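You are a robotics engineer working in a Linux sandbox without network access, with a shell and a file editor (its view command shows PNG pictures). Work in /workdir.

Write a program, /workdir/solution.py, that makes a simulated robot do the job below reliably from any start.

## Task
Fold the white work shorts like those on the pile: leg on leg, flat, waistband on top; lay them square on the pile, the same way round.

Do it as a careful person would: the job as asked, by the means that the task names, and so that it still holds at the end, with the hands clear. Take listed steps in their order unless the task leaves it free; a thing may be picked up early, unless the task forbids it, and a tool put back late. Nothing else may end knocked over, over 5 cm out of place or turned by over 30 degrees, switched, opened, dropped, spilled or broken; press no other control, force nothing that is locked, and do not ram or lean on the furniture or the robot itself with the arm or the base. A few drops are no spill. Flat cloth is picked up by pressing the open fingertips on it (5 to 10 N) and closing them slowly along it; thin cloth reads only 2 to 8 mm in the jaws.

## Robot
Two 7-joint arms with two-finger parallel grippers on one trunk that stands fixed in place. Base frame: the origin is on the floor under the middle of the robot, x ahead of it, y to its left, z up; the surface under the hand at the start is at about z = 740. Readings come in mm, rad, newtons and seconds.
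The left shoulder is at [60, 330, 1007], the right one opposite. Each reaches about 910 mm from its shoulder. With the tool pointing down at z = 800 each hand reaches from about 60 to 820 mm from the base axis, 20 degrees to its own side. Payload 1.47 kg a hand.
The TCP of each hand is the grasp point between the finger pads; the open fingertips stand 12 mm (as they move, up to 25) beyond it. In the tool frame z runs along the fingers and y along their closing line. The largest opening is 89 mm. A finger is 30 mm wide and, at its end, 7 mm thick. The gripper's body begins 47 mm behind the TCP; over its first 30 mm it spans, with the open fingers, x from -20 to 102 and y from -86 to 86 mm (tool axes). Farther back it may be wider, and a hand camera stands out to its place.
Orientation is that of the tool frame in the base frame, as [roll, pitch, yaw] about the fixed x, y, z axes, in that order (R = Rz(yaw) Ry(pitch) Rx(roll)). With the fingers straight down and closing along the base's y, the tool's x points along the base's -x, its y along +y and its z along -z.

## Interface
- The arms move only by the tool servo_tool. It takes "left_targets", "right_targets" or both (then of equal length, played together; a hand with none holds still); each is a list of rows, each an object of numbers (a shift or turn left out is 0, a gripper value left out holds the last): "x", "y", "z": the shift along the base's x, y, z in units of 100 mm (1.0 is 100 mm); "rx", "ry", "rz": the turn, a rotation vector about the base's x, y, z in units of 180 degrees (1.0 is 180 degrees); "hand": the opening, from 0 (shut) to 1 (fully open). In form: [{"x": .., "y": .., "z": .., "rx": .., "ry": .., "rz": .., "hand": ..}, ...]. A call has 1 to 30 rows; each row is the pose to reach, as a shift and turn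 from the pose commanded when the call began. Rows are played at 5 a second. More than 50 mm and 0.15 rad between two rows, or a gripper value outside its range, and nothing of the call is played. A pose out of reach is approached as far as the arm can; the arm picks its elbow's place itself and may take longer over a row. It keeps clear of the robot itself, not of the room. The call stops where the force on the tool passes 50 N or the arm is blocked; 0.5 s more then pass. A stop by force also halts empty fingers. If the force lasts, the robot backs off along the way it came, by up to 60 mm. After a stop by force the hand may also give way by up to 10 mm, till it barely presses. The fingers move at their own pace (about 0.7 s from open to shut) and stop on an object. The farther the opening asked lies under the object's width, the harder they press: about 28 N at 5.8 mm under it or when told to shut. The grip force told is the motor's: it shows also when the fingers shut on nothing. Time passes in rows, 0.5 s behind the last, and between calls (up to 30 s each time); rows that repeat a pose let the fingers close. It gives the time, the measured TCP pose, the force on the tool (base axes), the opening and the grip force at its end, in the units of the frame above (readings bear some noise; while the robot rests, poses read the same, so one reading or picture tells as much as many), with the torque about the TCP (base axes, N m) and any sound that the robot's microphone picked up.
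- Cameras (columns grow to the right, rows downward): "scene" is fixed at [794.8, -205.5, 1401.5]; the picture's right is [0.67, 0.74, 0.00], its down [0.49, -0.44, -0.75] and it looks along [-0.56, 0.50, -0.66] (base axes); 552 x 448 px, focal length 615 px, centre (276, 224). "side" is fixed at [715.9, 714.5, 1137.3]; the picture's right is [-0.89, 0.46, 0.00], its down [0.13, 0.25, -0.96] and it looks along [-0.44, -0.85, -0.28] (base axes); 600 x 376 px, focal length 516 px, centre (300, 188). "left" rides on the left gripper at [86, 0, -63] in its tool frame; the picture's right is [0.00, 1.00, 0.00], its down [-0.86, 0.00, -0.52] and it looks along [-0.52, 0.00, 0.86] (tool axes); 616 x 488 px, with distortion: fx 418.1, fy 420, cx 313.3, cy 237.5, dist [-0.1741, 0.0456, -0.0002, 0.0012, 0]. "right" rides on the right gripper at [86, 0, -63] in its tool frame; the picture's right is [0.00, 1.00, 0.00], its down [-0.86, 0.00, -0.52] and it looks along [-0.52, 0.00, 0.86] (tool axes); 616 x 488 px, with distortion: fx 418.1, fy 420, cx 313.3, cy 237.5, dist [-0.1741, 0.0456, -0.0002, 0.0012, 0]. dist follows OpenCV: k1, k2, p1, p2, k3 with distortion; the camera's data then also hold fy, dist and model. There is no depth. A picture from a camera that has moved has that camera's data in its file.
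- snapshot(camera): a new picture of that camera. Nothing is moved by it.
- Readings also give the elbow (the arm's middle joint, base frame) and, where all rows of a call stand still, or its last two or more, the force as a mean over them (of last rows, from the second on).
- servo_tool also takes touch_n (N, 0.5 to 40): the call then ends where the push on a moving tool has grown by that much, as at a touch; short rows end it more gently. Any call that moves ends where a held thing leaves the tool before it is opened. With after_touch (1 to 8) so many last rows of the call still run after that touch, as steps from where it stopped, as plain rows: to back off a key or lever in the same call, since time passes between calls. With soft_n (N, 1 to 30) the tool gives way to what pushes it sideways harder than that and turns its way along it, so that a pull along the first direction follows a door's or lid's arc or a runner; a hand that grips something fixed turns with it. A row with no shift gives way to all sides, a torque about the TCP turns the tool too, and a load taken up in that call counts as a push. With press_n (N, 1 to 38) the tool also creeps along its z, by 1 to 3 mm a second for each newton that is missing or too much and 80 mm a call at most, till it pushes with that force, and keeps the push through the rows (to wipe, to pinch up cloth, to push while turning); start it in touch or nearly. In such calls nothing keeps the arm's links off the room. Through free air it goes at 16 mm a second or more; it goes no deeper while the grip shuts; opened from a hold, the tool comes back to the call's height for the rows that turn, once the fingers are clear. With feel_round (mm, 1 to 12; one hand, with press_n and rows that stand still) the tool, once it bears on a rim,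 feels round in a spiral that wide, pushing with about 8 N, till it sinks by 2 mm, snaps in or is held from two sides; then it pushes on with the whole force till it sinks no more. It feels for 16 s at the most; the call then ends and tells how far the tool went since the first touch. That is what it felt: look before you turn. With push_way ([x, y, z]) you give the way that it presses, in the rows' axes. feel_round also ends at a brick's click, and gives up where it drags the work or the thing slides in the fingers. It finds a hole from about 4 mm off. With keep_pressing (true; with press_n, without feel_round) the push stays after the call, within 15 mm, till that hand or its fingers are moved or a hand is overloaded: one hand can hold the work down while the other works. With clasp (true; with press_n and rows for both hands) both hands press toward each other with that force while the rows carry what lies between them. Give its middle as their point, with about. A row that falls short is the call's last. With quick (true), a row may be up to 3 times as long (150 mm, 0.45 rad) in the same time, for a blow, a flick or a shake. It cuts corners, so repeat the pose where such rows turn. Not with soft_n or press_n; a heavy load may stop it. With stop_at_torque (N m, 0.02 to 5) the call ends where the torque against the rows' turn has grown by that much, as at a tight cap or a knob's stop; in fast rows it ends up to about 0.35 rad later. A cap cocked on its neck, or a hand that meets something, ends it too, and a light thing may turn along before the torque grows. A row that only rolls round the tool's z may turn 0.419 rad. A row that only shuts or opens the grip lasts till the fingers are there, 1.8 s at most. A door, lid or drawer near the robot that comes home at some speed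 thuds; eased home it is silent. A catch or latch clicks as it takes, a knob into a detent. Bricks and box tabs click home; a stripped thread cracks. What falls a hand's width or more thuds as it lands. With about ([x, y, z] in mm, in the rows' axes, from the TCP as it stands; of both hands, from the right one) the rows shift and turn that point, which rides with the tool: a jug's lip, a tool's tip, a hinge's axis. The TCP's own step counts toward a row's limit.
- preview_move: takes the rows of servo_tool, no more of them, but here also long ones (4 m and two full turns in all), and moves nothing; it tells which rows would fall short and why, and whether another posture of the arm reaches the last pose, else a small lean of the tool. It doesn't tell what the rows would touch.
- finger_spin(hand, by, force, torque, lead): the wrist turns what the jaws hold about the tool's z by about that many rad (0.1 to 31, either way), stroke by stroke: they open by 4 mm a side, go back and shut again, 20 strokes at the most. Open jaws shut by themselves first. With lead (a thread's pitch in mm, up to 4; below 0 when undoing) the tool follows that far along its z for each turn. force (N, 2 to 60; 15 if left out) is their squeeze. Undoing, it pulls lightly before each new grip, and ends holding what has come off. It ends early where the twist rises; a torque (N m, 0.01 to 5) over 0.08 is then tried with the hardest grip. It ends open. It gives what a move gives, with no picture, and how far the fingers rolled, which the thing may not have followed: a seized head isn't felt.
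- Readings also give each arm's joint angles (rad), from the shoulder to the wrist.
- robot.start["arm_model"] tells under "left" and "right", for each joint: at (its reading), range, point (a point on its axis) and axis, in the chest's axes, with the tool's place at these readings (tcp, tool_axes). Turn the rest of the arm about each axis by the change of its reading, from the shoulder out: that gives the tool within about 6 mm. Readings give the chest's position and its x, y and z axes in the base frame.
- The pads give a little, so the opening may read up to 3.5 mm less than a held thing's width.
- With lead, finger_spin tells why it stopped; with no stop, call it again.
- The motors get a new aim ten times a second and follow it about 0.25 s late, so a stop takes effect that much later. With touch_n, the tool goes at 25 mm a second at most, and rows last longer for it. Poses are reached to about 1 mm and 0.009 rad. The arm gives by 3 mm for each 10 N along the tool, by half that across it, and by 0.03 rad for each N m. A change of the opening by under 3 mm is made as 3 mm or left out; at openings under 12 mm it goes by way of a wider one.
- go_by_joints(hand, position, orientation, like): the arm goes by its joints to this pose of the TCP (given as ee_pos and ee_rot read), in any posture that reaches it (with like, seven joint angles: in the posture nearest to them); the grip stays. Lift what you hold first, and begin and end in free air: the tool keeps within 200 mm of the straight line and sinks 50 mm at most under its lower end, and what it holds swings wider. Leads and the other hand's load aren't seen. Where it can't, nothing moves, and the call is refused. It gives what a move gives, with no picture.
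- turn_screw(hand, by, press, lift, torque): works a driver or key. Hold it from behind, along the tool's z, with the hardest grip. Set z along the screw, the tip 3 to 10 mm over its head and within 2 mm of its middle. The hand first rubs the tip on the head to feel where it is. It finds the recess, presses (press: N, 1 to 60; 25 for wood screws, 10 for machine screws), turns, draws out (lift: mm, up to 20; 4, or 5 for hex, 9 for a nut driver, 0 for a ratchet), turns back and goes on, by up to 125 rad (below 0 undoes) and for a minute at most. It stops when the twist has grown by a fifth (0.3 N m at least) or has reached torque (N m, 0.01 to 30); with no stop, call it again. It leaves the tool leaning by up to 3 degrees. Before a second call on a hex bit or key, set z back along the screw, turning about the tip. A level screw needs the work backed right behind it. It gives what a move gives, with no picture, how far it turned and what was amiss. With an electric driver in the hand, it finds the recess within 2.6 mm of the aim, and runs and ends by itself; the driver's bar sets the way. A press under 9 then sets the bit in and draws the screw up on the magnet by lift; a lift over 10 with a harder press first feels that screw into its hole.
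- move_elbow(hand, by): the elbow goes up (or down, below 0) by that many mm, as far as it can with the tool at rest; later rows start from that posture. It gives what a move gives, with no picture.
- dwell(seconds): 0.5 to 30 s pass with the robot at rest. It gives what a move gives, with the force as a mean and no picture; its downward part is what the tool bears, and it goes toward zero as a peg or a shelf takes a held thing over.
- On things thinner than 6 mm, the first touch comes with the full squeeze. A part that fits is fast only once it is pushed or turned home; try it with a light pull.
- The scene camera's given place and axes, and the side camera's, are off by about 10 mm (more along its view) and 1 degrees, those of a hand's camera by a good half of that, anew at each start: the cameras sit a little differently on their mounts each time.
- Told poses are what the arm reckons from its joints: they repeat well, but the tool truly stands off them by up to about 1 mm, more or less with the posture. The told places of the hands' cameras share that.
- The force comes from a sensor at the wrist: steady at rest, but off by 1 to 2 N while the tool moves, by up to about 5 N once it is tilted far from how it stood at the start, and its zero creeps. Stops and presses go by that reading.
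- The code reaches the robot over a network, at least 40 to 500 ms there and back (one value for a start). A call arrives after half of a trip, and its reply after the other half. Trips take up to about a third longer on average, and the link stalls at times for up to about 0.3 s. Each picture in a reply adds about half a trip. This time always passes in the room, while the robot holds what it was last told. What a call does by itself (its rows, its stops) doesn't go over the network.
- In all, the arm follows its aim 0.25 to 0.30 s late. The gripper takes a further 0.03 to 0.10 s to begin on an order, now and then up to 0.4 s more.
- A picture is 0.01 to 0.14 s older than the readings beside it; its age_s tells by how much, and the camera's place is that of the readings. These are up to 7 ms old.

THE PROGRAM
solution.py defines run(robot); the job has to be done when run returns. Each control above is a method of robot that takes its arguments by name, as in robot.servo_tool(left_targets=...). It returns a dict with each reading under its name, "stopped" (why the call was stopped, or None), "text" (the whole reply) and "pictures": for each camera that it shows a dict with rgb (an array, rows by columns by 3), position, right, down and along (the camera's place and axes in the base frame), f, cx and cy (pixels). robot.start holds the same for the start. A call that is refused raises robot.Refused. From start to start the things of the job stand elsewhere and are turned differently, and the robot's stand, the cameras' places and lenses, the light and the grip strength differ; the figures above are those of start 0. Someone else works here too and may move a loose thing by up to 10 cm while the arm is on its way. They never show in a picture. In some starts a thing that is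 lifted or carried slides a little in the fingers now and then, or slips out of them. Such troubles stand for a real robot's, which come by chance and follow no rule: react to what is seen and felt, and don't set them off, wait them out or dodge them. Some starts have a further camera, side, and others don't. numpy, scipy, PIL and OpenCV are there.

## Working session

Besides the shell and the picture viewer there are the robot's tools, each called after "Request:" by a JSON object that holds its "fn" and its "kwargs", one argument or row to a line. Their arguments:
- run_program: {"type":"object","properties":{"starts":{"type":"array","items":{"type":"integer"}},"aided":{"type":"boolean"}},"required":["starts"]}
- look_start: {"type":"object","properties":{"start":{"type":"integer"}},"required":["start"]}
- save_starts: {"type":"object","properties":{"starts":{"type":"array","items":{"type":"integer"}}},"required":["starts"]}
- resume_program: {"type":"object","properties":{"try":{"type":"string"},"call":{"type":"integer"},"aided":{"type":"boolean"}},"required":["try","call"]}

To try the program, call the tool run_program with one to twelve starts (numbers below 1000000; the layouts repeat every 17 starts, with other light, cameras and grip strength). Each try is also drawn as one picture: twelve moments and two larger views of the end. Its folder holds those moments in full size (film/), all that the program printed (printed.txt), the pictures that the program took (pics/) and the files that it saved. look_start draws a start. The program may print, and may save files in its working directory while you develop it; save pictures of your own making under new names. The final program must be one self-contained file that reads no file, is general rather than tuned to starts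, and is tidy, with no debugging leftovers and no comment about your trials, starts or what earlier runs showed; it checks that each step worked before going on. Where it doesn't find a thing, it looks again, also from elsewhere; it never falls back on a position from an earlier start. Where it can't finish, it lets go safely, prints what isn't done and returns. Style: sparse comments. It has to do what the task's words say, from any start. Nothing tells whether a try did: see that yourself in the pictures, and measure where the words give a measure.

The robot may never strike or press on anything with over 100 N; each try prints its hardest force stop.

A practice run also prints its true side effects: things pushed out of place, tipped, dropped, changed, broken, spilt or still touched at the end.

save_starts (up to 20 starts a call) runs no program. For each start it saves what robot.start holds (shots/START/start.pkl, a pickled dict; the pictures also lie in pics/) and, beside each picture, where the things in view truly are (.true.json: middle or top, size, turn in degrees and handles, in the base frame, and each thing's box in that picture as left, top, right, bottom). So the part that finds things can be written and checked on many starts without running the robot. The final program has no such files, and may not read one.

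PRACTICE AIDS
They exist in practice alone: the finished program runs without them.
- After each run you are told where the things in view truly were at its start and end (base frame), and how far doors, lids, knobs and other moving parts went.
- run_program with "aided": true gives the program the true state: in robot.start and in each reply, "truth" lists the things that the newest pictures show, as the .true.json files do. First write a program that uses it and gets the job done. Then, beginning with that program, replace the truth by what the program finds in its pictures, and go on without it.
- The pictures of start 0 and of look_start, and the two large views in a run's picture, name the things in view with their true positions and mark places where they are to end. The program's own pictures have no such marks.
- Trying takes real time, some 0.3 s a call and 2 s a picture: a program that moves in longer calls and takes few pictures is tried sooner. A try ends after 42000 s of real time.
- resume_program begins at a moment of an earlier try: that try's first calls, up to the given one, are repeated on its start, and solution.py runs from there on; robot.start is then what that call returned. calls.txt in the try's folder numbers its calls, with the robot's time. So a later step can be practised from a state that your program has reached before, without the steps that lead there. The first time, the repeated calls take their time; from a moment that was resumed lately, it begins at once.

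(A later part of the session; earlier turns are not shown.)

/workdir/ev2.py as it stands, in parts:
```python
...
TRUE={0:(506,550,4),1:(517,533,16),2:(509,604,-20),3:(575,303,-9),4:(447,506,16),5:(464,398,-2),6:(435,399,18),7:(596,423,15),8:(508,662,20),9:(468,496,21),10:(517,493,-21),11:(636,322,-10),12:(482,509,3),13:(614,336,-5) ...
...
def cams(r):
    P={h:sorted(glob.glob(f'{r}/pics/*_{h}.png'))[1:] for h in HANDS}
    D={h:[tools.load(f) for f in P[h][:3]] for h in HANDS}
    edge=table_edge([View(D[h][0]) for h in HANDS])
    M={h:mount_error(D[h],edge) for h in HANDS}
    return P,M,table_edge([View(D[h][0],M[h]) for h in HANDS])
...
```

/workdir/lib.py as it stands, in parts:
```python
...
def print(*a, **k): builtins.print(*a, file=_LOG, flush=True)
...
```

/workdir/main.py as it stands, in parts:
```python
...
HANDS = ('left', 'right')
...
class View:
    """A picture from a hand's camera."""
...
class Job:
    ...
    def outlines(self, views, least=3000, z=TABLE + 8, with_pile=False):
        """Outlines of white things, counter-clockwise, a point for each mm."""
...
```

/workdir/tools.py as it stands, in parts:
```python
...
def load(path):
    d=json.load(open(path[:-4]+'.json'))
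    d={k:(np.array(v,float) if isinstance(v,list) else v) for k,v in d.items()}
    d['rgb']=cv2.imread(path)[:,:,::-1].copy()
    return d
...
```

View /workdir/pics/s1.png

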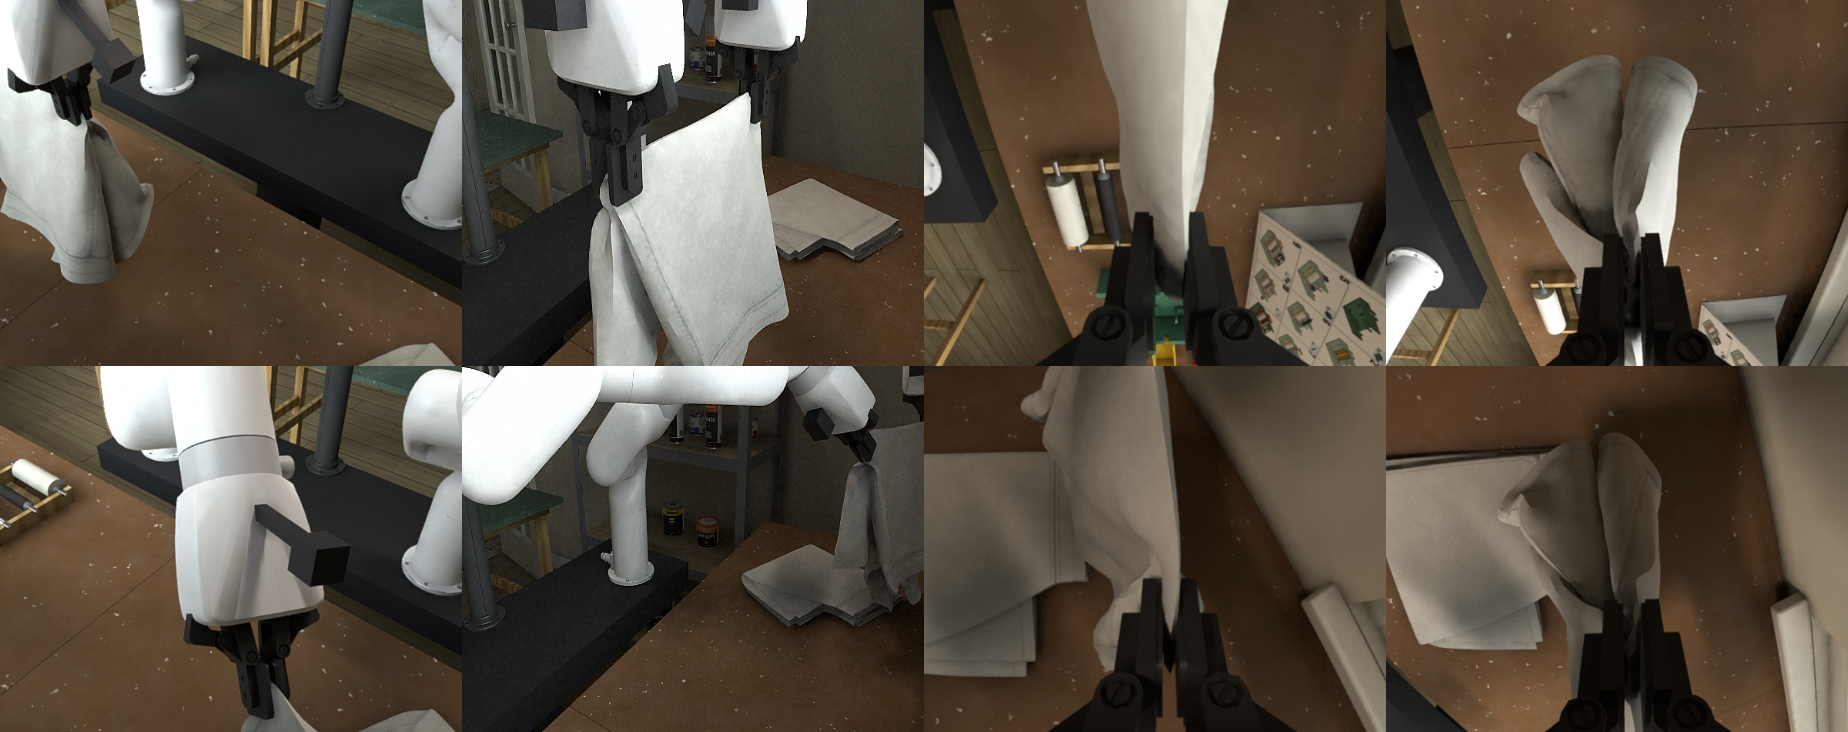

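```bash
cd /workdir && cat > /tmp/c1.py <<'E'
import sys,glob; sys.path.insert(0,'/workdir'); sys.argv=sys.argv[:1]
from ld import *
from ev2 import cams, TRUE
from multiprocessing import Pool
def one(r):
    k=int(r.split('start')[-1]); P,M,edge=cams(r); t=TRUE[k%17]
    j=Job.__new__(Job); j.edge=edge; j.pile=np.array([t[0]-3,t[1],np.radians(t[2])])
    V=[View(tools.load(P[h][0]),M[h]) for h in HANDS]
    f=lambda V:[(int(cv2.contourArea(o.astype(np.float32))/1000),int(o[:,0].mean()-edge),int(o[:,1].mean())) for o in j.outlines(V,8000)]
    s=f'{r[5:]} {k%17} {f(V)}'
    for p in P['right'][3:]:
        v=View(tools.load(p),M['right'])
        if abs(v.data['position'][2]-1340)<8: s+=f' | recovery {f([v])}'; break
    return s
with Pool(4) as p: print(*p.map(one,sorted(glob.glob('runs/01[567]_start*'))),sep='\n')
E
python /tmp/c1.py
```

```text
015_start102 0 [(20, 488, -558), (52, 285, 143), (9, 214, -632)]
015_start103 1 [(12, 477, -569), (51, 309, 102)] | recovery [(14, 461, -604)]
015_start104 2 [(10, 450, -549), (49, 281, 191)]
015_start105 3 [(46, 296, -189), (29, 318, 827)]
015_start107 5 [(49, 264, -1)]
015_start110 8 [(32, 484, -500), (51, 276, 180), (31, 226, -565)]
015_start112 10 [(12, 457, -549), (52, 294, 160)]
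015_start113 11 [(45, 275, -208)]
015_start114 12 [(19, 481, -551), (50, 288, 174)]
015_start115 13 [(16, 301, 845), (48, 247, -18)]
015_start116 14 [(16, 344, 826), (48, 255, -11)]
015_start118 16 [(47, 317, 165), (22, 226, -566)]
016_start119 0 [(22, 483, -559), (53, 282, 146)]
016_start120 1 [(16, 485, -577), (15, 402, 867), (51, 308, 100)]
016_start122 3 [(8, 426, 690), (45, 347, -188), (30, 329, 865)]
016_start123 4 [(8, 476, -597), (50, 300, 52)]
016_start125 6 [(8, 480, -597), (50, 227, 63)]
016_start126 7 [(10, 465, -574), (51, 262, 100)] | recovery [(21, 475, -617), (11, 218, -701)]
016_start127 8 [(28, 480, -496), (50, 275, 180), (30, 226, -565)]
016_start128 9 [(9, 480, -599), (50, 205, 50)]
016_start130 11 [(45, 275, -207)]
016_start134 15 [(18, 458, -505), (46, 300, 241), (24, 224, -560)]
016_start139 3 [(45, 295, -187), (23, 248, 874)]
016_start147 11 [(45, 276, -206), (36, 219, 877)]
017_start172 2 [(10, 455, -545), (49, 281, 191)]
017_start173 3 [(45, 295, -187), (18, 246, 883)]
017_start175 5 [(49, 260, -4)]
017_start177 7 [(10, 458, -572), (51, 262, 98)]
017_start179 9 [(50, 205, 48)]
017_start180 10 [(10, 451, -538), (52, 296, 159)] | recovery [(20, 461, -576), (21, 220, -653)]
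017_start181 11 [(45, 275, -205), (37, 236, 864)]
017_start182 12 [(20, 483, -554), (51, 289, 171), (11, 216, -626)] | recovery [(23, 470, -584), (26, 228, -650)]
017_start183 13 [(48, 243, -16)]
017_start184 14 [(49, 254, -10)]
017_start185 15 [(17, 457, -496), (46, 298, 244), (23, 223, -568)]
017_start186 16 [(49, 314, 171), (20, 226, -564)] | recovery [(25, 463, -552), (28, 240, -576), (8, 210, -689)]
```

```bash
cd /workdir && ls && cat main.py
```

```text
b3.py
cal.py
cp.py
ctx.py
ctx.txt
devtail.py
dry.py
dry2.py
dry3.py
ed13.py
ed14.py
el.py
el2.py
endview.py
ev.py
ev2.py
ev3.py
exp1.py
exp2.py
exp3.py
fin.py
fl.py
fp.py
frame.py
hf.py
hz.py
kin.py
ld.py
lib.py
log.txt
main.py
main_009.py
main_010.py
main_011.py
main_012.py
main_013.py
main_014.py
main_015.py
main_016.py
main_017.py
mk.sh
mont.py
off.py
pics
q1.py
q2.py
q3.py
q4.py
restail.py
runs
rw.py
sc.py
seq2.py
shots
show.py
so.py
so2.py
so3.py
solution.py
sq.py
sq.sh
stage.py
start0
t1.py
t2.py
tc.py
tc2.py
tc3.pkl
tc3.py
tc4.py
tc5.pkl
tc5.py
tc6.pkl
tc6.py
tc7.py
tc8.py
tools.py
vis.py
"""Spreads the work shorts, folds them leg on leg and lays them, folded across, on the pile."""
from contextlib import suppress
from functools import cached_property
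from types import SimpleNamespace

import cv2
import numpy as np
from scipy.ndimage import gaussian_filter1d, grey_closing, map_coordinates, maximum_filter1d
from scipy.optimize import least_squares, minimize
from scipy.spatial.transform import Rotation as Rot

HANDS = ('left', 'right')
SIDE = {'left': 1, 'right': -1}
SHOULDER = {h: np.array([60., 330. * SIDE[h]]) for h in HANDS}
TABLE, TABLE_DEPTH, PILE_TOP = 740., 640., 772.
TIP = 22.  # shut fingertips beyond the TCP
CAMERA = np.array([86., 0., -63.])
GRIPPER = np.array([[x, y, z] for x in (-20, 102) for y in (-86, 86) for z in (-47, -77)]
                   + [[x, y, -200] for x in (-65, 65) for y in (-65, 65)], float)
FINGERS_IN_VIEW = [np.array([[0, 300], [150, 300], [200, 345], [200, 488], [0, 488]]),
                   np.array([[616, 300], [470, 300], [420, 345], [420, 488], [616, 488]])]
# Outline of a folded pair, as (toward the waistband, toward the middle fold).
FOLDED = np.array([[135, 154], [133, -36], [95, -36], [65, -54], [65, -130], [52, -130],
                   [52, -147], [-103, -134], [-132, -119], [-131, 154]], float)
FOLD_LENGTH = 254.
# The fingertips' way while laying (distance from where they end, height over the pile), and that end on the pile.
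LAY = [(FOLD_LENGTH + 5, 290), (FOLD_LENGTH - 5, 245), (186, 191), (118, 132), (50, 67), (0, 20)]
LAY_END = np.array([-99., 133.])
ATTEMPTS, PATIENCE = 20, 750.  # no further attempt after so many seconds


class Trouble(Exception):
    """A step did not work."""


def norm(v):
    return np.linalg.norm(v, axis=-1)


def unit(v):
    return np.asarray(v, float) / max(norm(v), 1e-9)


def vec(a):
    return np.array([np.cos(a), np.sin(a)])


def ang(v):
    return np.arctan2(v[1], v[0])


def left_of(v):
    return np.array([-v[1], v[0]])


def wrap(a, period=2 * np.pi):
    return (a + period / 2) % period - period / 2


def axes(a):
    return np.array([vec(a), left_of(vec(a))])


# A pose is [x, y, z, yaw, lean x, lean y]; without lean the fingers point straight down.

def pose(xy, z, yaw, lean=(0, 0)):
    return np.array([xy[0], xy[1], z, yaw, lean[0], lean[1]], float)


def orient(p):
    return Rot.from_rotvec([p[5], -p[4], 0]) * Rot.from_euler('xz', [np.pi, p[3]])


def bearing(h, xy):
    return ang(xy[:2] - SHOULDER[h])


def span(h, p):
    """Shoulder to wrist; the arm is straight at 650."""
    z = orient(p).apply([0, 0, 1])
    d = p[:3] - 247 * z - np.r_[SHOULDER[h], 1007]
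    return np.hypot(d @ z, norm(d - (d @ z) * z) - 76)


def hold(h, xy, z, yaw, lean=(0, 0), limit=628):
    """The pose that has the fingertips here, leaning as much as the reach asks."""
    p, out = pose(xy, z, yaw, lean), vec(bearing(h, xy))
    while True:
        p[:3] = np.r_[xy, z] - TIP * orient(p).apply([0, 0, 1])
        if span(h, p) < limit or p[4:] @ out > 1.0 + .3 * min(1, (z - TABLE) / 300):
            break
        p[4:] += .03 * out
    p[2] = max(p[2], TABLE + 12 - orient(p).apply(GRIPPER)[:, 2].min())
    return p


def jaws(h, xy, along, yaw=None):
    """The pose for a pinch that closes along a line, with both fingertips down."""
    yaw = bearing(h, xy) if yaw is None else yaw
    p = pose(xy, TABLE + 28, yaw + wrap(ang(along) + np.pi / 2 - yaw, np.pi))
    out = vec(p[3]) * np.sign(vec(p[3]) @ vec(bearing(h, xy)))
    while span(h, p) > 635 and norm(p[4:]) < .75:
        p[4:] += .03 * out
        p[:2] = xy - 25 * p[4:]
    return p


def eye(h, xy, height, yaw):
    """The pose that shows this point in the part of the picture that the fingers leave free."""
    out = vec(bearing(h, xy))
    for back in range(0, 500, 15):
        p = pose(xy, 0, yaw, .36 * vec(yaw) + np.arctan2(back, height) * out)
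        p[:3] = np.r_[xy - back * out, TABLE + height] - orient(p).apply(CAMERA)
        if span(h, p) < 625:
            break
    return p


def parked(h):
    return pose([370, 425 * SIDE[h] - 25], 1150, 0, (.5, 0))


class View:
    """A picture from a hand's camera."""

    def __init__(self, data, mount=np.zeros(6)):
        self.data = data
        told = np.c_[data['right'], data['down'], data['along']]
        self.place = data['position'] + told @ mount[:3]
        self.axes = told @ Rot.from_rotvec(mount[3:] / 500).as_matrix()
        self.lens = np.array([[data['f'], 0, data['cx']], [0, data['fy'], data['cy']], [0, 0, 1]])

    def pixels(self, xy, z):
        q = (np.concatenate([xy, np.full_like(xy[..., :1], z)], -1) - self.place) @ self.axes
        x, y = np.moveaxis(q[..., :2] / np.maximum(q[..., 2:], 1), -1, 0)
        k1, k2, p1, p2, k3 = self.data['dist']
        r = np.minimum(x * x + y * y, 4)
        g = 1 + r * (k1 + r * (k2 + r * k3))
        n = [x * g + 2 * p1 * x * y + p2 * (r + 2 * x * x), y * g + p1 * (r + 2 * y * y) + 2 * p2 * x * y]
        return np.stack(n, -1) * self.lens.diagonal()[:2] + self.lens[:2, 2]

    def points(self, uv, z):
        n = cv2.undistortPoints(np.asarray(uv, float).reshape(-1, 1, 2), self.lens, np.array(self.data['dist']))
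        ray = np.c_[n[:, 0], np.ones(len(n))] @ self.axes.T
        return (self.place + ray * (z - self.place[2]) / np.minimum(ray[:, 2:], -.05))[:, :2]

    def sample(self, image, xy, z):
        uv = self.pixels(xy, z)
        return map_coordinates(image, [uv[..., 1], uv[..., 0]], order=1, output=float)

    def colours(self, blur):
        return np.log(cv2.GaussianBlur(self.data['rgb'].astype(np.float32), (0, 0), blur) + 4)

    def clear(self):
        mask = np.pad(np.ones(np.array(self.data['rgb'].shape[:2]) - 8, np.uint8), 4)
        return cv2.fillPoly(mask, FINGERS_IN_VIEW, 0)

    def cloth(self, edge):
        """Mask of what is white and lies on the brown table."""
        colours = self.colours(.9)
        tint, blue = colours[..., 0] - colours[..., 2], colours[..., 2]
        x = self.points(np.indices(tint.shape)[::-1].transpose(1, 2, 0), TABLE)[:, 0].reshape(tint.shape)
        table = (x > edge + 6) & (x < edge + TABLE_DEPTH) & (self.clear() > 0)
        wood = table & (tint > .42)
        if wood.sum() < 500:
            return np.zeros(tint.shape, np.uint8)
        pale = table & (tint < np.median(tint[wood]) - .3) & (blue > np.median(blue[wood]) + .3)
        if pale.sum() < 500:
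            return np.zeros(tint.shape, np.uint8)
        white = np.median(blue[pale])
        floor = np.where(table, min(np.median(blue[wood]) + .1, white - .9), white - .42)
        mask = (tint < .55 * np.median(tint[pale]) + .45 * np.median(tint[wood])) & (blue > floor)
        mask &= (x > edge - 45) & (x < edge + TABLE_DEPTH) & (cv2.dilate(self.clear(), disk(7)) > 0)
        return cv2.morphologyEx(mask.astype(np.uint8), cv2.MORPH_OPEN, disk(5))

    @cached_property
    def shade(self):
        return self.colours(.5)[..., 1]

    def stitching(self, start, band, down, length, slant):
        """Darkness of the waistband's stitch line, if an edge that runs along `band` is the waistband's."""
        strips = [start + grid(np.arange(8, 60, .5), np.arange(6, length)) @ [down, band + s * down]
                  for s in np.arange(-slant, slant + .01, .05)]
        shades = gaussian_filter1d(self.sample(self.shade, np.array(strips), TABLE + 8), 2, axis=2)
        dips = grey_closing(shades, (1, 19, 1)) - shades
        dips = np.minimum(dips, .12) * (maximum_filter1d(dips, 21, axis=1) < .2)
        lines = np.percentile(gaussian_filter1d(dips, 4, axis=1), 35, axis=2)
        return (lines[:, 46:78].max(1) - np.median(lines, 1)).max()

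    def specks(self, edge):
        """Pixel places of the table top's light specks."""
        colours = self.colours(.5)
        tint = cv2.medianBlur(np.clip((colours[..., 0] - colours[..., 2]) * 200, 0, 255).astype(np.uint8), 15)
        wood = cv2.erode((tint > 84).astype(np.uint8) & self.clear(), disk(9))
        light = colours[..., 1] + colours[..., 2]
        d = cv2.GaussianBlur(light, (0, 0), 1.1) - cv2.GaussianBlur(light, (0, 0), 4)
        v, u = np.nonzero((d == cv2.dilate(d, disk(7))) & (d > .2) & (wood > 0))
        v, u = (k[np.argsort(-d[v, u])[:200]] for k in (v, u))
        if not len(u):
            return np.zeros((1, 2))
        before, after = np.c_[d[v, u - 1], d[v - 1, u]], np.c_[d[v, u + 1], d[v + 1, u]]
        uv = np.c_[u, v] + (before - after) / (2 * (before + after - 2 * d[v, u, None]) - 1e-6)
        return uv[self.points(uv, TABLE)[:, 0] > edge + 10]


def disk(n):
    return cv2.getStructuringElement(cv2.MORPH_ELLIPSE, (n, n))


def grid(xs, ys):
    return np.stack(np.meshgrid(xs, ys, indexing='ij'), -1).astype(float)


def table_edge(views):
    xs, steps = np.arange(100, 520, 2.), []
    for view in views:
        red = view.sample(view.colours(1)[..., 0], grid(xs, view.place[1] + np.arange(-120, 120, 4)), TABLE)
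        steps.append(np.where(red[:-4] > 0, red[4:] - red[:-4], 0))
    return xs[2 + np.argmax(np.percentile(np.hstack(steps), 30, axis=1))]


def mount_error(pictures, edge):
    """Shift and turn of a camera on its mount that make the table's specks agree between pictures."""
    specks = [View(p).specks(edge) for p in pictures]

    def on_table(mount):
        return [View(p, mount).points(s, TABLE) for p, s in zip(pictures, specks)]

    def misfit(mount):
        seen = on_table(mount)
        miss = np.concatenate([seen[i][a] - seen[j][b] for i, j, a, b in pairs])
        return np.r_[(miss / np.sqrt(1 + norm(miss)[:, None] * 5 / radius)).ravel(), mount * .15]

    mount = np.zeros(6)
    for radius in (32, 8, 3):
        seen, pairs = on_table(mount), []
        for i in range(len(seen)):
            for j in range(i):
                shift = seen[i][:, None] - seen[j]
                a, b = np.nonzero(norm(shift) < radius)
                like = np.c_[shift[a, b], seen[i][a] * .03]
                votes = (norm(like[:, None] - like) < 3.5).sum(1)
                agreed = votes >= max(4, .6 * votes.max(initial=0) * (radius > 10))
                pairs.append((i, j, a[agreed], b[agreed]))
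        if sum(len(p[2]) for p in pairs) < 15:
            return np.zeros(6)
        mount = least_squares(misfit, mount).x
    return mount if np.abs(mount).max() < 35 else np.zeros(6)


def resample(polygon, step):
    closed = np.r_[polygon, polygon[:1]]
    run = np.r_[0, np.cumsum(norm(np.diff(closed, axis=0)))]
    return np.stack([np.interp(np.arange(0, run[-1], step), run, c) for c in closed.T], -1)


def find_pile(view, edge):
    """Place (x, y, turn) of the folded pairs' outline, and how well it fits, up to 1."""
    signed = cv2.GaussianBlur((view.cloth(edge) * 2. - 1) * view.clear(), (0, 0), 1.5)
    rim = resample(FOLDED, 8)
    inward = np.array([left_of(unit(d)) for d in np.roll(rim, 1, 0) - np.roll(rim, -1, 0)])

    def fit(place, depth):
        inside, outside = (view.sample(signed, place[..., None, :2] + (rim + d * inward) @ turn, PILE_TOP)
                           for d in (depth, -depth) for turn in [axes(place.flat[2])])
        return (inside - outside).mean(-1) / 2

    spots = grid(np.arange(edge + 130, edge + 520, 14), view.place[1] + np.arange(-400, 400, 14)).reshape(-1, 2)
    spots = spots[view.sample(signed, spots, PILE_TOP) > .5]
    if not len(spots):
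        return None, 0
    tries = np.array([np.c_[spots, np.full(len(spots), a)] for a in np.arange(-.8, .81, .1)])
    place = tries.reshape(-1, 3)[np.argmax([fit(t, 16) for t in tries])]
    for depth in (10, 4, 1):
        first = place + np.r_[[np.zeros(3)], np.diag([depth, depth, depth / 200])]
        place = minimize(lambda p: -fit(p, depth), place, method='Nelder-Mead', options={'initial_simplex': first}).x
    return place, fit(place, 10)


def waist_corners(view, outline, sure=False):
    """Square corners with the waistband's stitching, as (score, tip, along band, along seam).

    Sure ones also show a long run of the stitching and of the side seam."""
    n = len(outline)
    ahead, behind = np.roll(outline, -14, 0) - outline, np.roll(outline, 14, 0) - outline
    bend = np.arctan2(ahead[:, 0] * behind[:, 1] - ahead[:, 1] * behind[:, 0], (ahead * behind).sum(1)) % (2 * np.pi)
    free = view.sample(view.clear(), outline, TABLE + 8) > .99
    found = []
    for i in np.nonzero(bend < (2.35 if sure else 2.2))[0]:
        if bend[i] > bend[np.arange(i - 12, i + 13) % n].min() or not free[np.arange(i - 25, i + 26) % n].all():
            continue
        a, b = (outline[(i + way * np.arange(90)) % n] for way in (1, -1))
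        da, db = (unit(s[13:20].mean(0) - s[4:10].mean(0)) for s in (a, b))
        square = np.exp(-((np.arccos(da @ db) - 1.66) / .3) ** 2)
        if square < .05:
            continue
        tip = a[4:20].mean(0) + da * np.linalg.solve(np.c_[da, -db], b[4:20].mean(0) - a[4:20].mean(0))[0]
        sharp = 1 / (1 + (norm(outline - tip).min() / 2.6) ** 4)
        for seam, band, down in ((a, db, da), (b, da, db)):
            outward = (seam[38] - tip) @ unit(down * (down @ band) - band)
            straight = np.exp(-(max(outward - 2, 0) / 3) ** 2)
            if not sure or ((seam[-1] - tip) @ down > 62 and view.stitching(tip, band, down, 70, .3) > .02):
                stitched = np.tanh(40 * view.stitching(tip, band, down, 20, .3))
                found.append((stitched * square * sharp * straight, (tip + outline[i]) / 2, band, down))
    return sorted(found, key=lambda c: -c[0])


def waistband(view, outline):
    """The corners of the waistband, if it is the far edge of this outline."""
    left, right = (np.argmax(outline @ (1, .8 * SIDE[h])) for h in HANDS)
    edge = np.roll(outline, -right, 0)[:(left - right) % len(outline) + 1]
    if not 290 < norm(edge[-1] - edge[0]) < len(edge) < 430:
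        return None
    starts = np.linspace(12, len(edge) - 83, 5).astype(int)
    runs = [unit(edge[i + 70] - edge[i]) for i in starts]
    if np.median([view.stitching(edge[i], run, left_of(run), 70, .1) for i, run in zip(starts, runs)]) > .014:
        return {'left': edge[-1], 'right': edge[0]}


def extreme(outline, near, way, radius=50):
    close = outline[norm(outline - near) < radius]
    if not len(close):
        raise Trouble('a corner of the shorts is not where it was laid')
    return close[np.argmax(close @ way)]


class Arms:
    """Moves, pinches and pictures."""
< truncated lines 408-742 >
... corner of the waistband was not found')

    def lay_flat(self, yaws):
        """Hangs the shorts from both waist corners, stretches the waistband and lays them down."""
        arms, (x, y) = self.arms, self.place_to_spread()

        def both(x, z, half, lean=0):
            return {h: hold(h, np.array([x, y + SIDE[h] * half]), z, yaws[h], (lean, 0), 622) for h in HANDS}

        tips = {h: arms.tip(h)[:2] for h in HANDS}
        middle = (tips['left'] + tips['right']) / 2
        half, near = min(150, norm(tips['left'] - middle)), max(250, x - 520)
        arms.carry({h: hold(h, t + 15 * unit(middle - t), 880, arms.at(h)[3]) for h, t in tips.items()},
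                   both(near, 1245, half, .2))
        arms.move(both(near, 1245, 195, .2), step=5, touch_n=5)
        half = (arms.tip('left') - arms.tip('right'))[1] / 2 - 3
        arms.carry(both(near + 45, 1200, half, .1), both(x - 230, 980, half), both(x - 15, 765, half))
        arms.release({h: (1, .3 * SIDE[h]) for h in HANDS})
        return {h: np.array([x, y + SIDE[h] * (half + 10)]) for h in HANDS}

    def overview(self, middle):
        h = 'left' if middle[1] > -60 else 'right'
        return [self.arms.look(h, middle + (x, 0), 560, 0) for x in (110, -130)]

    def measure_flat(self, corners):
        """Corners and axes of the spread shorts, and how much each leg lacks of its width."""
        middle = (corners['left'] + corners['right']) / 2 - (240, 0)
        outline = self.outline(self.overview(middle), middle + (100, 0))
        waist = {h: extreme(outline, corners[h], (1, SIDE[h])) for h in HANDS}
        frame = axes(ang(waist['left'] - waist['right']) - np.pi / 2)
        flat = SimpleNamespace(waist=waist, frame=frame, top=(waist['left'] + waist['right']) / 2, hem={}, lack={})
        up, across = ((outline - flat.top) @ frame.T).T
        if norm(waist['left'] - waist['right']) < 300 or not 430 < -up.min() < 540:
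            raise Trouble('the shorts did not open')
        for h in HANDS:
            out = across * SIDE[h]
            cuts = [np.sort(np.r_[0, out[(np.abs(up - u) < .7) & (out > -8)]]) for u in (-220, -320, -380, -435)]
            widths = [c[-1] - max(c[c < c[-1] - 50], default=0) for c in cuts]
            flat.lack[h] = max(np.subtract((250, 262, 257, 250), widths))
            flat.hem[h] = outline[np.argmax(out - up)]
        return flat

    def smooth_leg(self, h, flat):
        """Pulls a leg out straight by the corner of its hem."""
        arms, far, out = self.arms, flat.frame[0], SIDE[h] * flat.frame[1]
        self.take(h, flat.hem[h] - 4 * out + 17 * far, out, -out)
        start, to, yaw = arms.tip(h)[:2], flat.top - 441 * far + 290 * out, arms.at(h)[3]
        arms.carry(*[{h: hold(h, start + (to - start) * t, z, yaw)} for t, z in ((.25, 772), (.75, 772), (1, 762))], step=30)
        arms.release({h: out})
        return self.measure_flat(flat.waist)

    def untuck(self, h, flat):
        """Lifts a hem beside its corner and drags it inward, so that a corner that is turned under rolls out."""
        arms, far, out = self.arms, flat.frame[0], SIDE[h] * flat.frame[1]
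        self.take(h, flat.hem[h] - 80 * out + 15 * far, out, far)
        start, yaw = arms.tip(h)[:2] + 10 * far, arms.at(h)[3]
        arms.carry(*[{h: hold(h, start - inward * out, z, yaw)} for inward, z in ((10, 880), (20, 830), (80, 770))], step=30)
        arms.release({h: -far})
        return self.measure_flat(flat.waist)

    def take_waist(self):
        corner = self.find_first_corner()
        if not corner:
            self.open_out(self.outline(self.overview(self.shorts), self.shorts))
            raise Trouble('no corner of the waistband was found')
        yaw = self.take_first_corner(*corner)
        return {'left': yaw, 'right': self.take_second_corner(yaw)}

    def spread(self):
        corners = self.lay_flat(self.retake_waist() if self.lifted else self.take_waist())
        self.shorts = (corners['left'] + corners['right']) / 2 - (240, 0)
        flat = self.measure_flat(corners)
        if max(flat.lack.values()) > 200:
            self.retakes += 1
            raise Trouble('the shorts did not open')
        for h in HANDS:
            swung = h == 'right' and (flat.top - flat.hem[h]) @ flat.frame[1] < 275
            if flat.lack[h] > 22 or swung:
                flat = self.smooth_leg(h, flat)
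            if flat.lack[h] > 25:
                flat = self.smooth_leg(h, self.untuck(h, flat))
        if max(flat.lack.values()) > 25:
            raise Trouble('the shorts did not lie flat')
        return flat

    def flip(self, h, to, rise, turn=0):
        """Carries the pinched corner over in an arc."""
        start, yaw = self.arms.tip(h)[:2], self.arms.at(h)[3]
        self.arms.carry(*[{h: hold(h, start + (to - start) * (1 - np.cos(t)) / 2 - (18 * np.sin(t), 0),
                                   765 + rise * np.sin(t), yaw + turn * t / np.pi)}
                          for t in np.linspace(0, np.pi, 7)[1:]])

    def fold_leg_on_leg(self, flat):
        arms, (far, left), waist, middle, hem = self.arms, flat.frame, flat.waist, flat.top, flat.hem['right']
        h = min(HANDS, key=lambda k: max(norm(c - SHOULDER[k]) for c in waist.values()))
        self.take(h, waist['left'] - 2 * left - 14 * far, left, -left)
        self.flip(h, waist['right'] + 32 * left + 9 * far, 130)
        arms.release({h: -left})
        outline = self.outline(self.overview(middle - 240 * far), middle - 200 * far - 80 * left)
        corner = extreme(outline, middle - 280 * far + 230 * left, left, 130)
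        self.take(h, corner - 8 * left, left, -left)
        self.flip(h, hem + 18 * far + 9 * left, 165, -np.pi / 4)
        arms.release({h: -.4 * (far + left)})
        return middle - 235 * far - 140 * left

    def measure_half(self, middle):
        """Ends of the line along which the halved shorts are to be folded across, and how far the waist juts past it."""
        outline = self.outline(self.overview(middle), middle)
        top, corner = (outline[np.argmax(outline @ way)] for way in ((1, 1.2), (1, -.35)))
        xs = top[0] - np.arange(40, 240, 20)
        slope = np.polyfit(xs, [outline[np.abs(outline[:, 0] - x) < 2, 1].max(initial=-999) for x in xs], 1)
        frame = axes(np.arctan(slope[0]))
        local = (outline - top) @ frame.T
        if not (430 < -local[:, 0].min() < 520 and 275 < np.ptp(local[:, 1]) < 360 and local[:, 1].max() < 35):
            raise Trouble('the legs do not lie on each other')
        seam = outline[local[:, 1] < -200]
        inner = top + (-FOLD_LENGTH, local[np.abs(local[:, 0] + 235) < 15, 1].max()) @ frame
        # The lower the fold meets the side seam, the wider the shorts come out.
        for length in np.hypot(FOLD_LENGTH + 8, 85) + np.arange(0, 13, 3):
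            outer = seam[np.argmin(np.abs(norm(seam - corner) - length))]
            across = unit(inner - outer)
            jut = max(0, (top - inner) @ across)
            if np.ptp(outline @ across) > 314 or jut > 7:
                break
        return inner, outer, jut

    def aside(self, pile, gap):
        """How far to the right of its way to this pile the right hand has to stay for its reach."""
        far, left = axes(pile[2])

        def reaches(s, z, aside):
            xy = pile[:2] + (LAY_END[0] + s) * far + (LAY_END[1] - gap - aside) * left
            return span('right', hold('right', xy, PILE_TOP + z, np.pi / 2, limit=645)) < 646

        needs = [next((o for o in range(0, 200, 10) if reaches(s, z, o)), 200) for s, z in LAY]
        return np.maximum.accumulate(needs[::-1])[::-1]

    def shove(self, goal):
        """Slides the pile to this place by pushing its side with both open fingertips."""
        arms, way = self.arms, axes(goal[2]) @ (goal - self.pile)[:2]
        side, half, slant = (1, 158, 0) if way[1] < 0 else (-1, 147, -.1)
        contact, out = side * np.array([half * way[0] / way[1], half + 15]), side * axes(goal[2] + slant)[1]
        first, last = (p[:2] + contact @ axes(p[2]) for p in (self.pile, goal))
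        start = jaws('left', first + 35 * out, left_of(out), ang(out))
        if side < 0:
            start[4:] = -.25 * out

        def at(xy, z):
            return {'left': np.r_[xy - 12 * start[4:], z, start[3:]]}

        arms.travel({'right': parked('right'), 'left': hold('left', start[:2], TABLE + 140, start[3], start[4:])})
        arms.move(at(first + 35 * out, TABLE + 80), at(first + 35 * out, TABLE + 35), step=30)
        arms.move(at(first + 35 * out, TABLE), step=5, touch_n=4)
        z = arms.at('left')[2] + 4
        pushed = z < TABLE + 38 and arms.move(at(first + 30 * out, z), at(first, z), at(last, z), step=14)
        here = arms.tip('left')[:2]
        arms.move(at(here + 25 * out, z + 15), at(here + 30 * out, z + 130))
        if not pushed:
            raise Trouble('the pile could not be slid')
        self.pile = goal

    def bring_pile_near(self, gap, clear):
        """Both hands have to reach the pile; where they do not, it is slid nearer for the time being."""
        if (self.aside(self.pile, gap) <= (130, 110, 40, 10, 0, 0)).all():
            return
        places = [self.pile + np.r_[d * vec(self.pile[2] - np.pi / 2 - a), 0] for d in range(40, 400, 20) for a in (0, .15, .3)]
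        places = [p for p in places if ((p[:2] + FOLDED @ axes(p[2])).min(0) > (self.edge + 10, clear)).all()]
        if places:
            self.home = self.pile if self.home is None else self.home
            self.shove(min(places, key=lambda p: self.aside(p + (5, 10, 0), gap).sum()))
            self.locate_pile()

    def put_pile_back(self):
        for _ in range(2):
            if self.home is None:
                return
            self.shove(self.home)
            place, fit = find_pile(self.arms.look('left', self.home[:2], 520, self.home[2]), self.edge)
            if fit > .7 and abs((place - self.home)[:2] @ axes(place[2])[1]) > 25:
                self.pile = place
            else:
                self.home = None
        if self.home is not None:
            raise Trouble('the pile is not back in its place')

    def lay_on_pile(self, inner, outer, jut):
        """Lifts the halved shorts along the cross fold and trails them onto the pile, waistband first."""
        arms, across, (far, left) = self.arms, unit(inner - outer), axes(self.pile[2] - .012)
        offsets = self.aside(self.pile, norm(inner - outer) - 38)
        if offsets[0] > 160 or offsets[-1] > 10:
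            raise Trouble('the pile is out of reach')
        spots = {'left': inner - 19 * across, 'right': outer + 22 * across}
        for opening in (.75, .9):
            if arms.pinch({h: jaws(h, xy, left_of(across), 1) for h, xy in spots.items()}, opening):
                break
            arms.release({h: (0, 0) for h in HANDS}, opening)
        else:
            raise Trouble('the fingers got no cloth')
        tips = {h: arms.tip(h)[:2] for h in HANDS}
        gap = norm(tips['left'] - tips['right']) + 3
        yaws = {h: arms.at(h)[3] - ang(across) for h in HANDS}

        def both(xy, z, across):
            return {h: hold(h, xy - across * gap * (h == 'right'), z, yaws[h] + ang(across), limit=645) for h in HANDS}

        end = self.pile[:2] + LAY_END @ (far, left) - .6 * jut * left
        ways = [both(end + s * far - o * left, PILE_TOP + z, left) for (s, z), o in zip(LAY, offsets)]
        arms.carry(both(tips['left'], 850, across), both(tips['left'] - 40 * left_of(across), 1085, across))
        arms.carry(ways[0])
        arms.carry(*ways[1:])
        arms.release({h: -.5 * far for h in HANDS}, .4)
        arms.travel({'right': hold('right', np.array([420., 50]), 1000, .8)})

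    def pat_down(self):
        """Flattens the cross fold and the corner of the waistband, where they were pinched."""
        arms, frame = self.arms, axes(self.pile[2])
        for spot in ((-108, -95), (-108, 10), (-108, 118), (105, -5)):
            p = jaws('left', self.pile[:2] + spot @ frame, frame[1])
            above = {'left': hold('left', p[:2], PILE_TOP + 90, p[3], p[4:])}
            arms.travel(above, .4)
            arms.move({'left': np.r_[p[:2], PILE_TOP + 75, p[3:]]})
            arms.move({'left': np.r_[p[:2], PILE_TOP + 24, p[3:]]}, step=5, touch_n=10)
            arms.move(above, step=30)

    def overhang(self):
        """How far the shorts stand out over the pile's far, left, near and right edges."""
        view = self.arms.look('left', self.pile[:2], 560, self.pile[2])
        local = (self.outline([view], self.pile[:2], z=PILE_TOP + 18, with_pile=True) - self.pile[:2]) @ axes(self.pile[2]).T
        return np.r_[local.max(0) - FOLDED.max(0), FOLDED.min(0) - local.min(0)]

    def let_go(self):
        """Lays down whatever is held and parks the hands."""
        arms = self.arms

        def clear(hands):
            for h in hands:
                if arms.tip(h)[2] < 850:
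                    arms.release({h: (0, 0)})
                elif arms.state[h + '_width'] < 25:
                    arms.grip([h], 1)
            if hands:
                arms.travel({h: parked(h) for h in hands[::-1]})

        holding = [h for h in HANDS if arms.holds(h)]
        clear([h for h in HANDS if h not in holding])
        if holding == ['left']:
            tried(self.throw_down)
        tips = {h: arms.tip(h) for h in holding if arms.holds(h)}
        if tips and max(t[2] for t in tips.values()) > 840:
            shift = self.place_to_spread() - np.mean([t[:2] for t in tips.values()], 0)
            arms.move(*[{h: hold(h, t[:2] + shift - (back, 0), z, arms.at(h)[3]) for h, t in tips.items()}
                        for back, z in ((380, 1150), (60, 790))])
            self.shorts = self.place_to_spread() - (220, 0)
        if tips:
            arms.release({h: (0, 0) for h in tips})
        clear(holding)

    def fold(self):
        inner, outer, jut = self.measure_half(self.fold_leg_on_leg(self.spread()))
        self.locate_pile()
        self.bring_pile_near(norm(inner - outer) - 38, inner[1] + 70)
        self.lay_on_pile(inner, outer, jut)
        self.pat_down()
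        if self.overhang().max() > 26:
            raise Trouble('the shorts do not lie square on the pile')


def tried(*steps):
    """Runs the steps in turn; returns what went wrong, if anything."""
    try:
        for step in steps:
            step()
    except Trouble as trouble:
        return str(trouble)


def run(robot):
    job = Job(robot)
    trouble = tried(job.survey) and tried(job.survey)
    for _ in range(0 if trouble else ATTEMPTS):
        trouble = tried(job.fold)
        untidy = tried(job.let_go, job.put_pile_back) and tried(job.let_go, job.put_pile_back)
        if untidy or not trouble or job.arms.state['time'] > PATIENCE:
            trouble = ', and '.join(filter(None, (trouble, untidy)))
            break
    tried(job.let_go)
    if trouble:
        print(f'Not done: {trouble}.')
```

```bash
cd /workdir && cat mk.sh; cat ctx.txt; cat restail.py; cat exp3.py
```

```text
#!/bin/bash
# mk.sh "{variants}" "{faults by layout}" : development build
cat main.py devtail.py > solution.py; echo "VARIANTS = ${1:-dict()}" >> solution.py; echo "INJECT = ${2:-dict()}" >> solution.py
CTX = {180: {'t': 169.2, 'edge': 246.0, 'room': -293.37431183605923, 'mount': {'left': [-3.6818455684898055, -5.094275271451849, -4.284910170272329, 0.746241398597357, 1.380832590768211, 2.6548960944337137], 'right': [-1.0214045296650134, 4.670910339668499, 0.410552780418862, -0.6274008922782165, -6.826054668702894, 2.0986113365665444]}, 'pile': [514.8111611080717, 492.929242145895, -0.3688711357548733], 'home': None, 'inner': [499.07732713959024, 44.711352776212095], 'outer': [480.37009757414876, -228.0], 'jut': 5.698594731537828}, 182: {'t': 208.3, 'edge': 194.0, 'room': -293.3757719327078, 'mount': {'left': [2.7122082856616956, 2.000615862705721, -7.156566079767039, -3.9560045251190568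, -2.945411712801109, -2.754380234578332], 'right': [-0.08597543486000772, 2.8643682668458577, -4.388539110890522, 5.14555655517074, -1.243364357418811, 2.7775922294697484]}, 'pile': [478.96370603612, 505.81363747455987, 0.04696138405133829], 'home': None, 'inner': [484.77345561045763, 55.148634725809366], 'outer': [478.412914084366, -222.0], 'jut': 1.2441265897363358}, 186: {'t': 185.4, 'edge': 296.0, 'room': -189.3813975939583, 'mount': {'left': [-6.399735555292325, -2.5335703481401035, -2.839447443776128, -0.3612582311932973, -3.494650206164437, 4.0076110212158875], 'right': [-0.7839343949008857, -2.765153784657087, 1.6460129896999223, -4.045786319438403, -3.331600559857221, 0.6108843233755761]}, 'pile': [533.0542187796317, 375.48012865240696, 0.311513013247488], 'home': [532.6013532727013, 702.6878149224599, 0.28630933377848305], 'inner': [550.3877895946304, 151.21055501900202], 'outer': [529.1726696649866, -120.88933343633983], 'jut': 7.381178799274143}}


def resumed(robot):
    k = min(CTX, key=lambda k: abs(CTX[k]['t'] - robot.start['time'])); c = CTX[k]
    job = Job(_Robot(robot)); job.edge, job.room, job.lifted = c['edge'], c['room'], True
    job.arms.mount = {h: np.array(m) for h, m in c['mount'].items()}
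    job.pile = np.array(c['pile']); job.home = None if c['home'] is None else np.array(c['home'])
    return k, job, (np.array(c['inner']), np.array(c['outer']), c['jut'])
def spy(arms, tag):
    r = arms.robot.r.snapshot(camera='scene'); t = next((t for t in r.get('truth', []) if t['name'] == 'white work shorts'), {})
    s = arms.state
    builtins.print(tag, 't', s['time'], 'w', s['left_width'], s['right_width'], 'F', np.round(s['left_wrist_force'], 1).tolist(), np.round(s['right_wrist_force'], 1).tolist(),
                   'lean', np.round(arms.at('right')[4:], 2).tolist(), 'gap', round(float(norm(arms.tip('left') - arms.tip('right')))), 'tipR', arms.tip('right').round().tolist(), t.get('own_corners'))
def run(robot):
    arms = Arms(_Robot(robot)); spy(arms, 'state'); robot.snapshot(camera='side'); robot.snapshot(camera='right'); robot.snapshot(camera='left')
```

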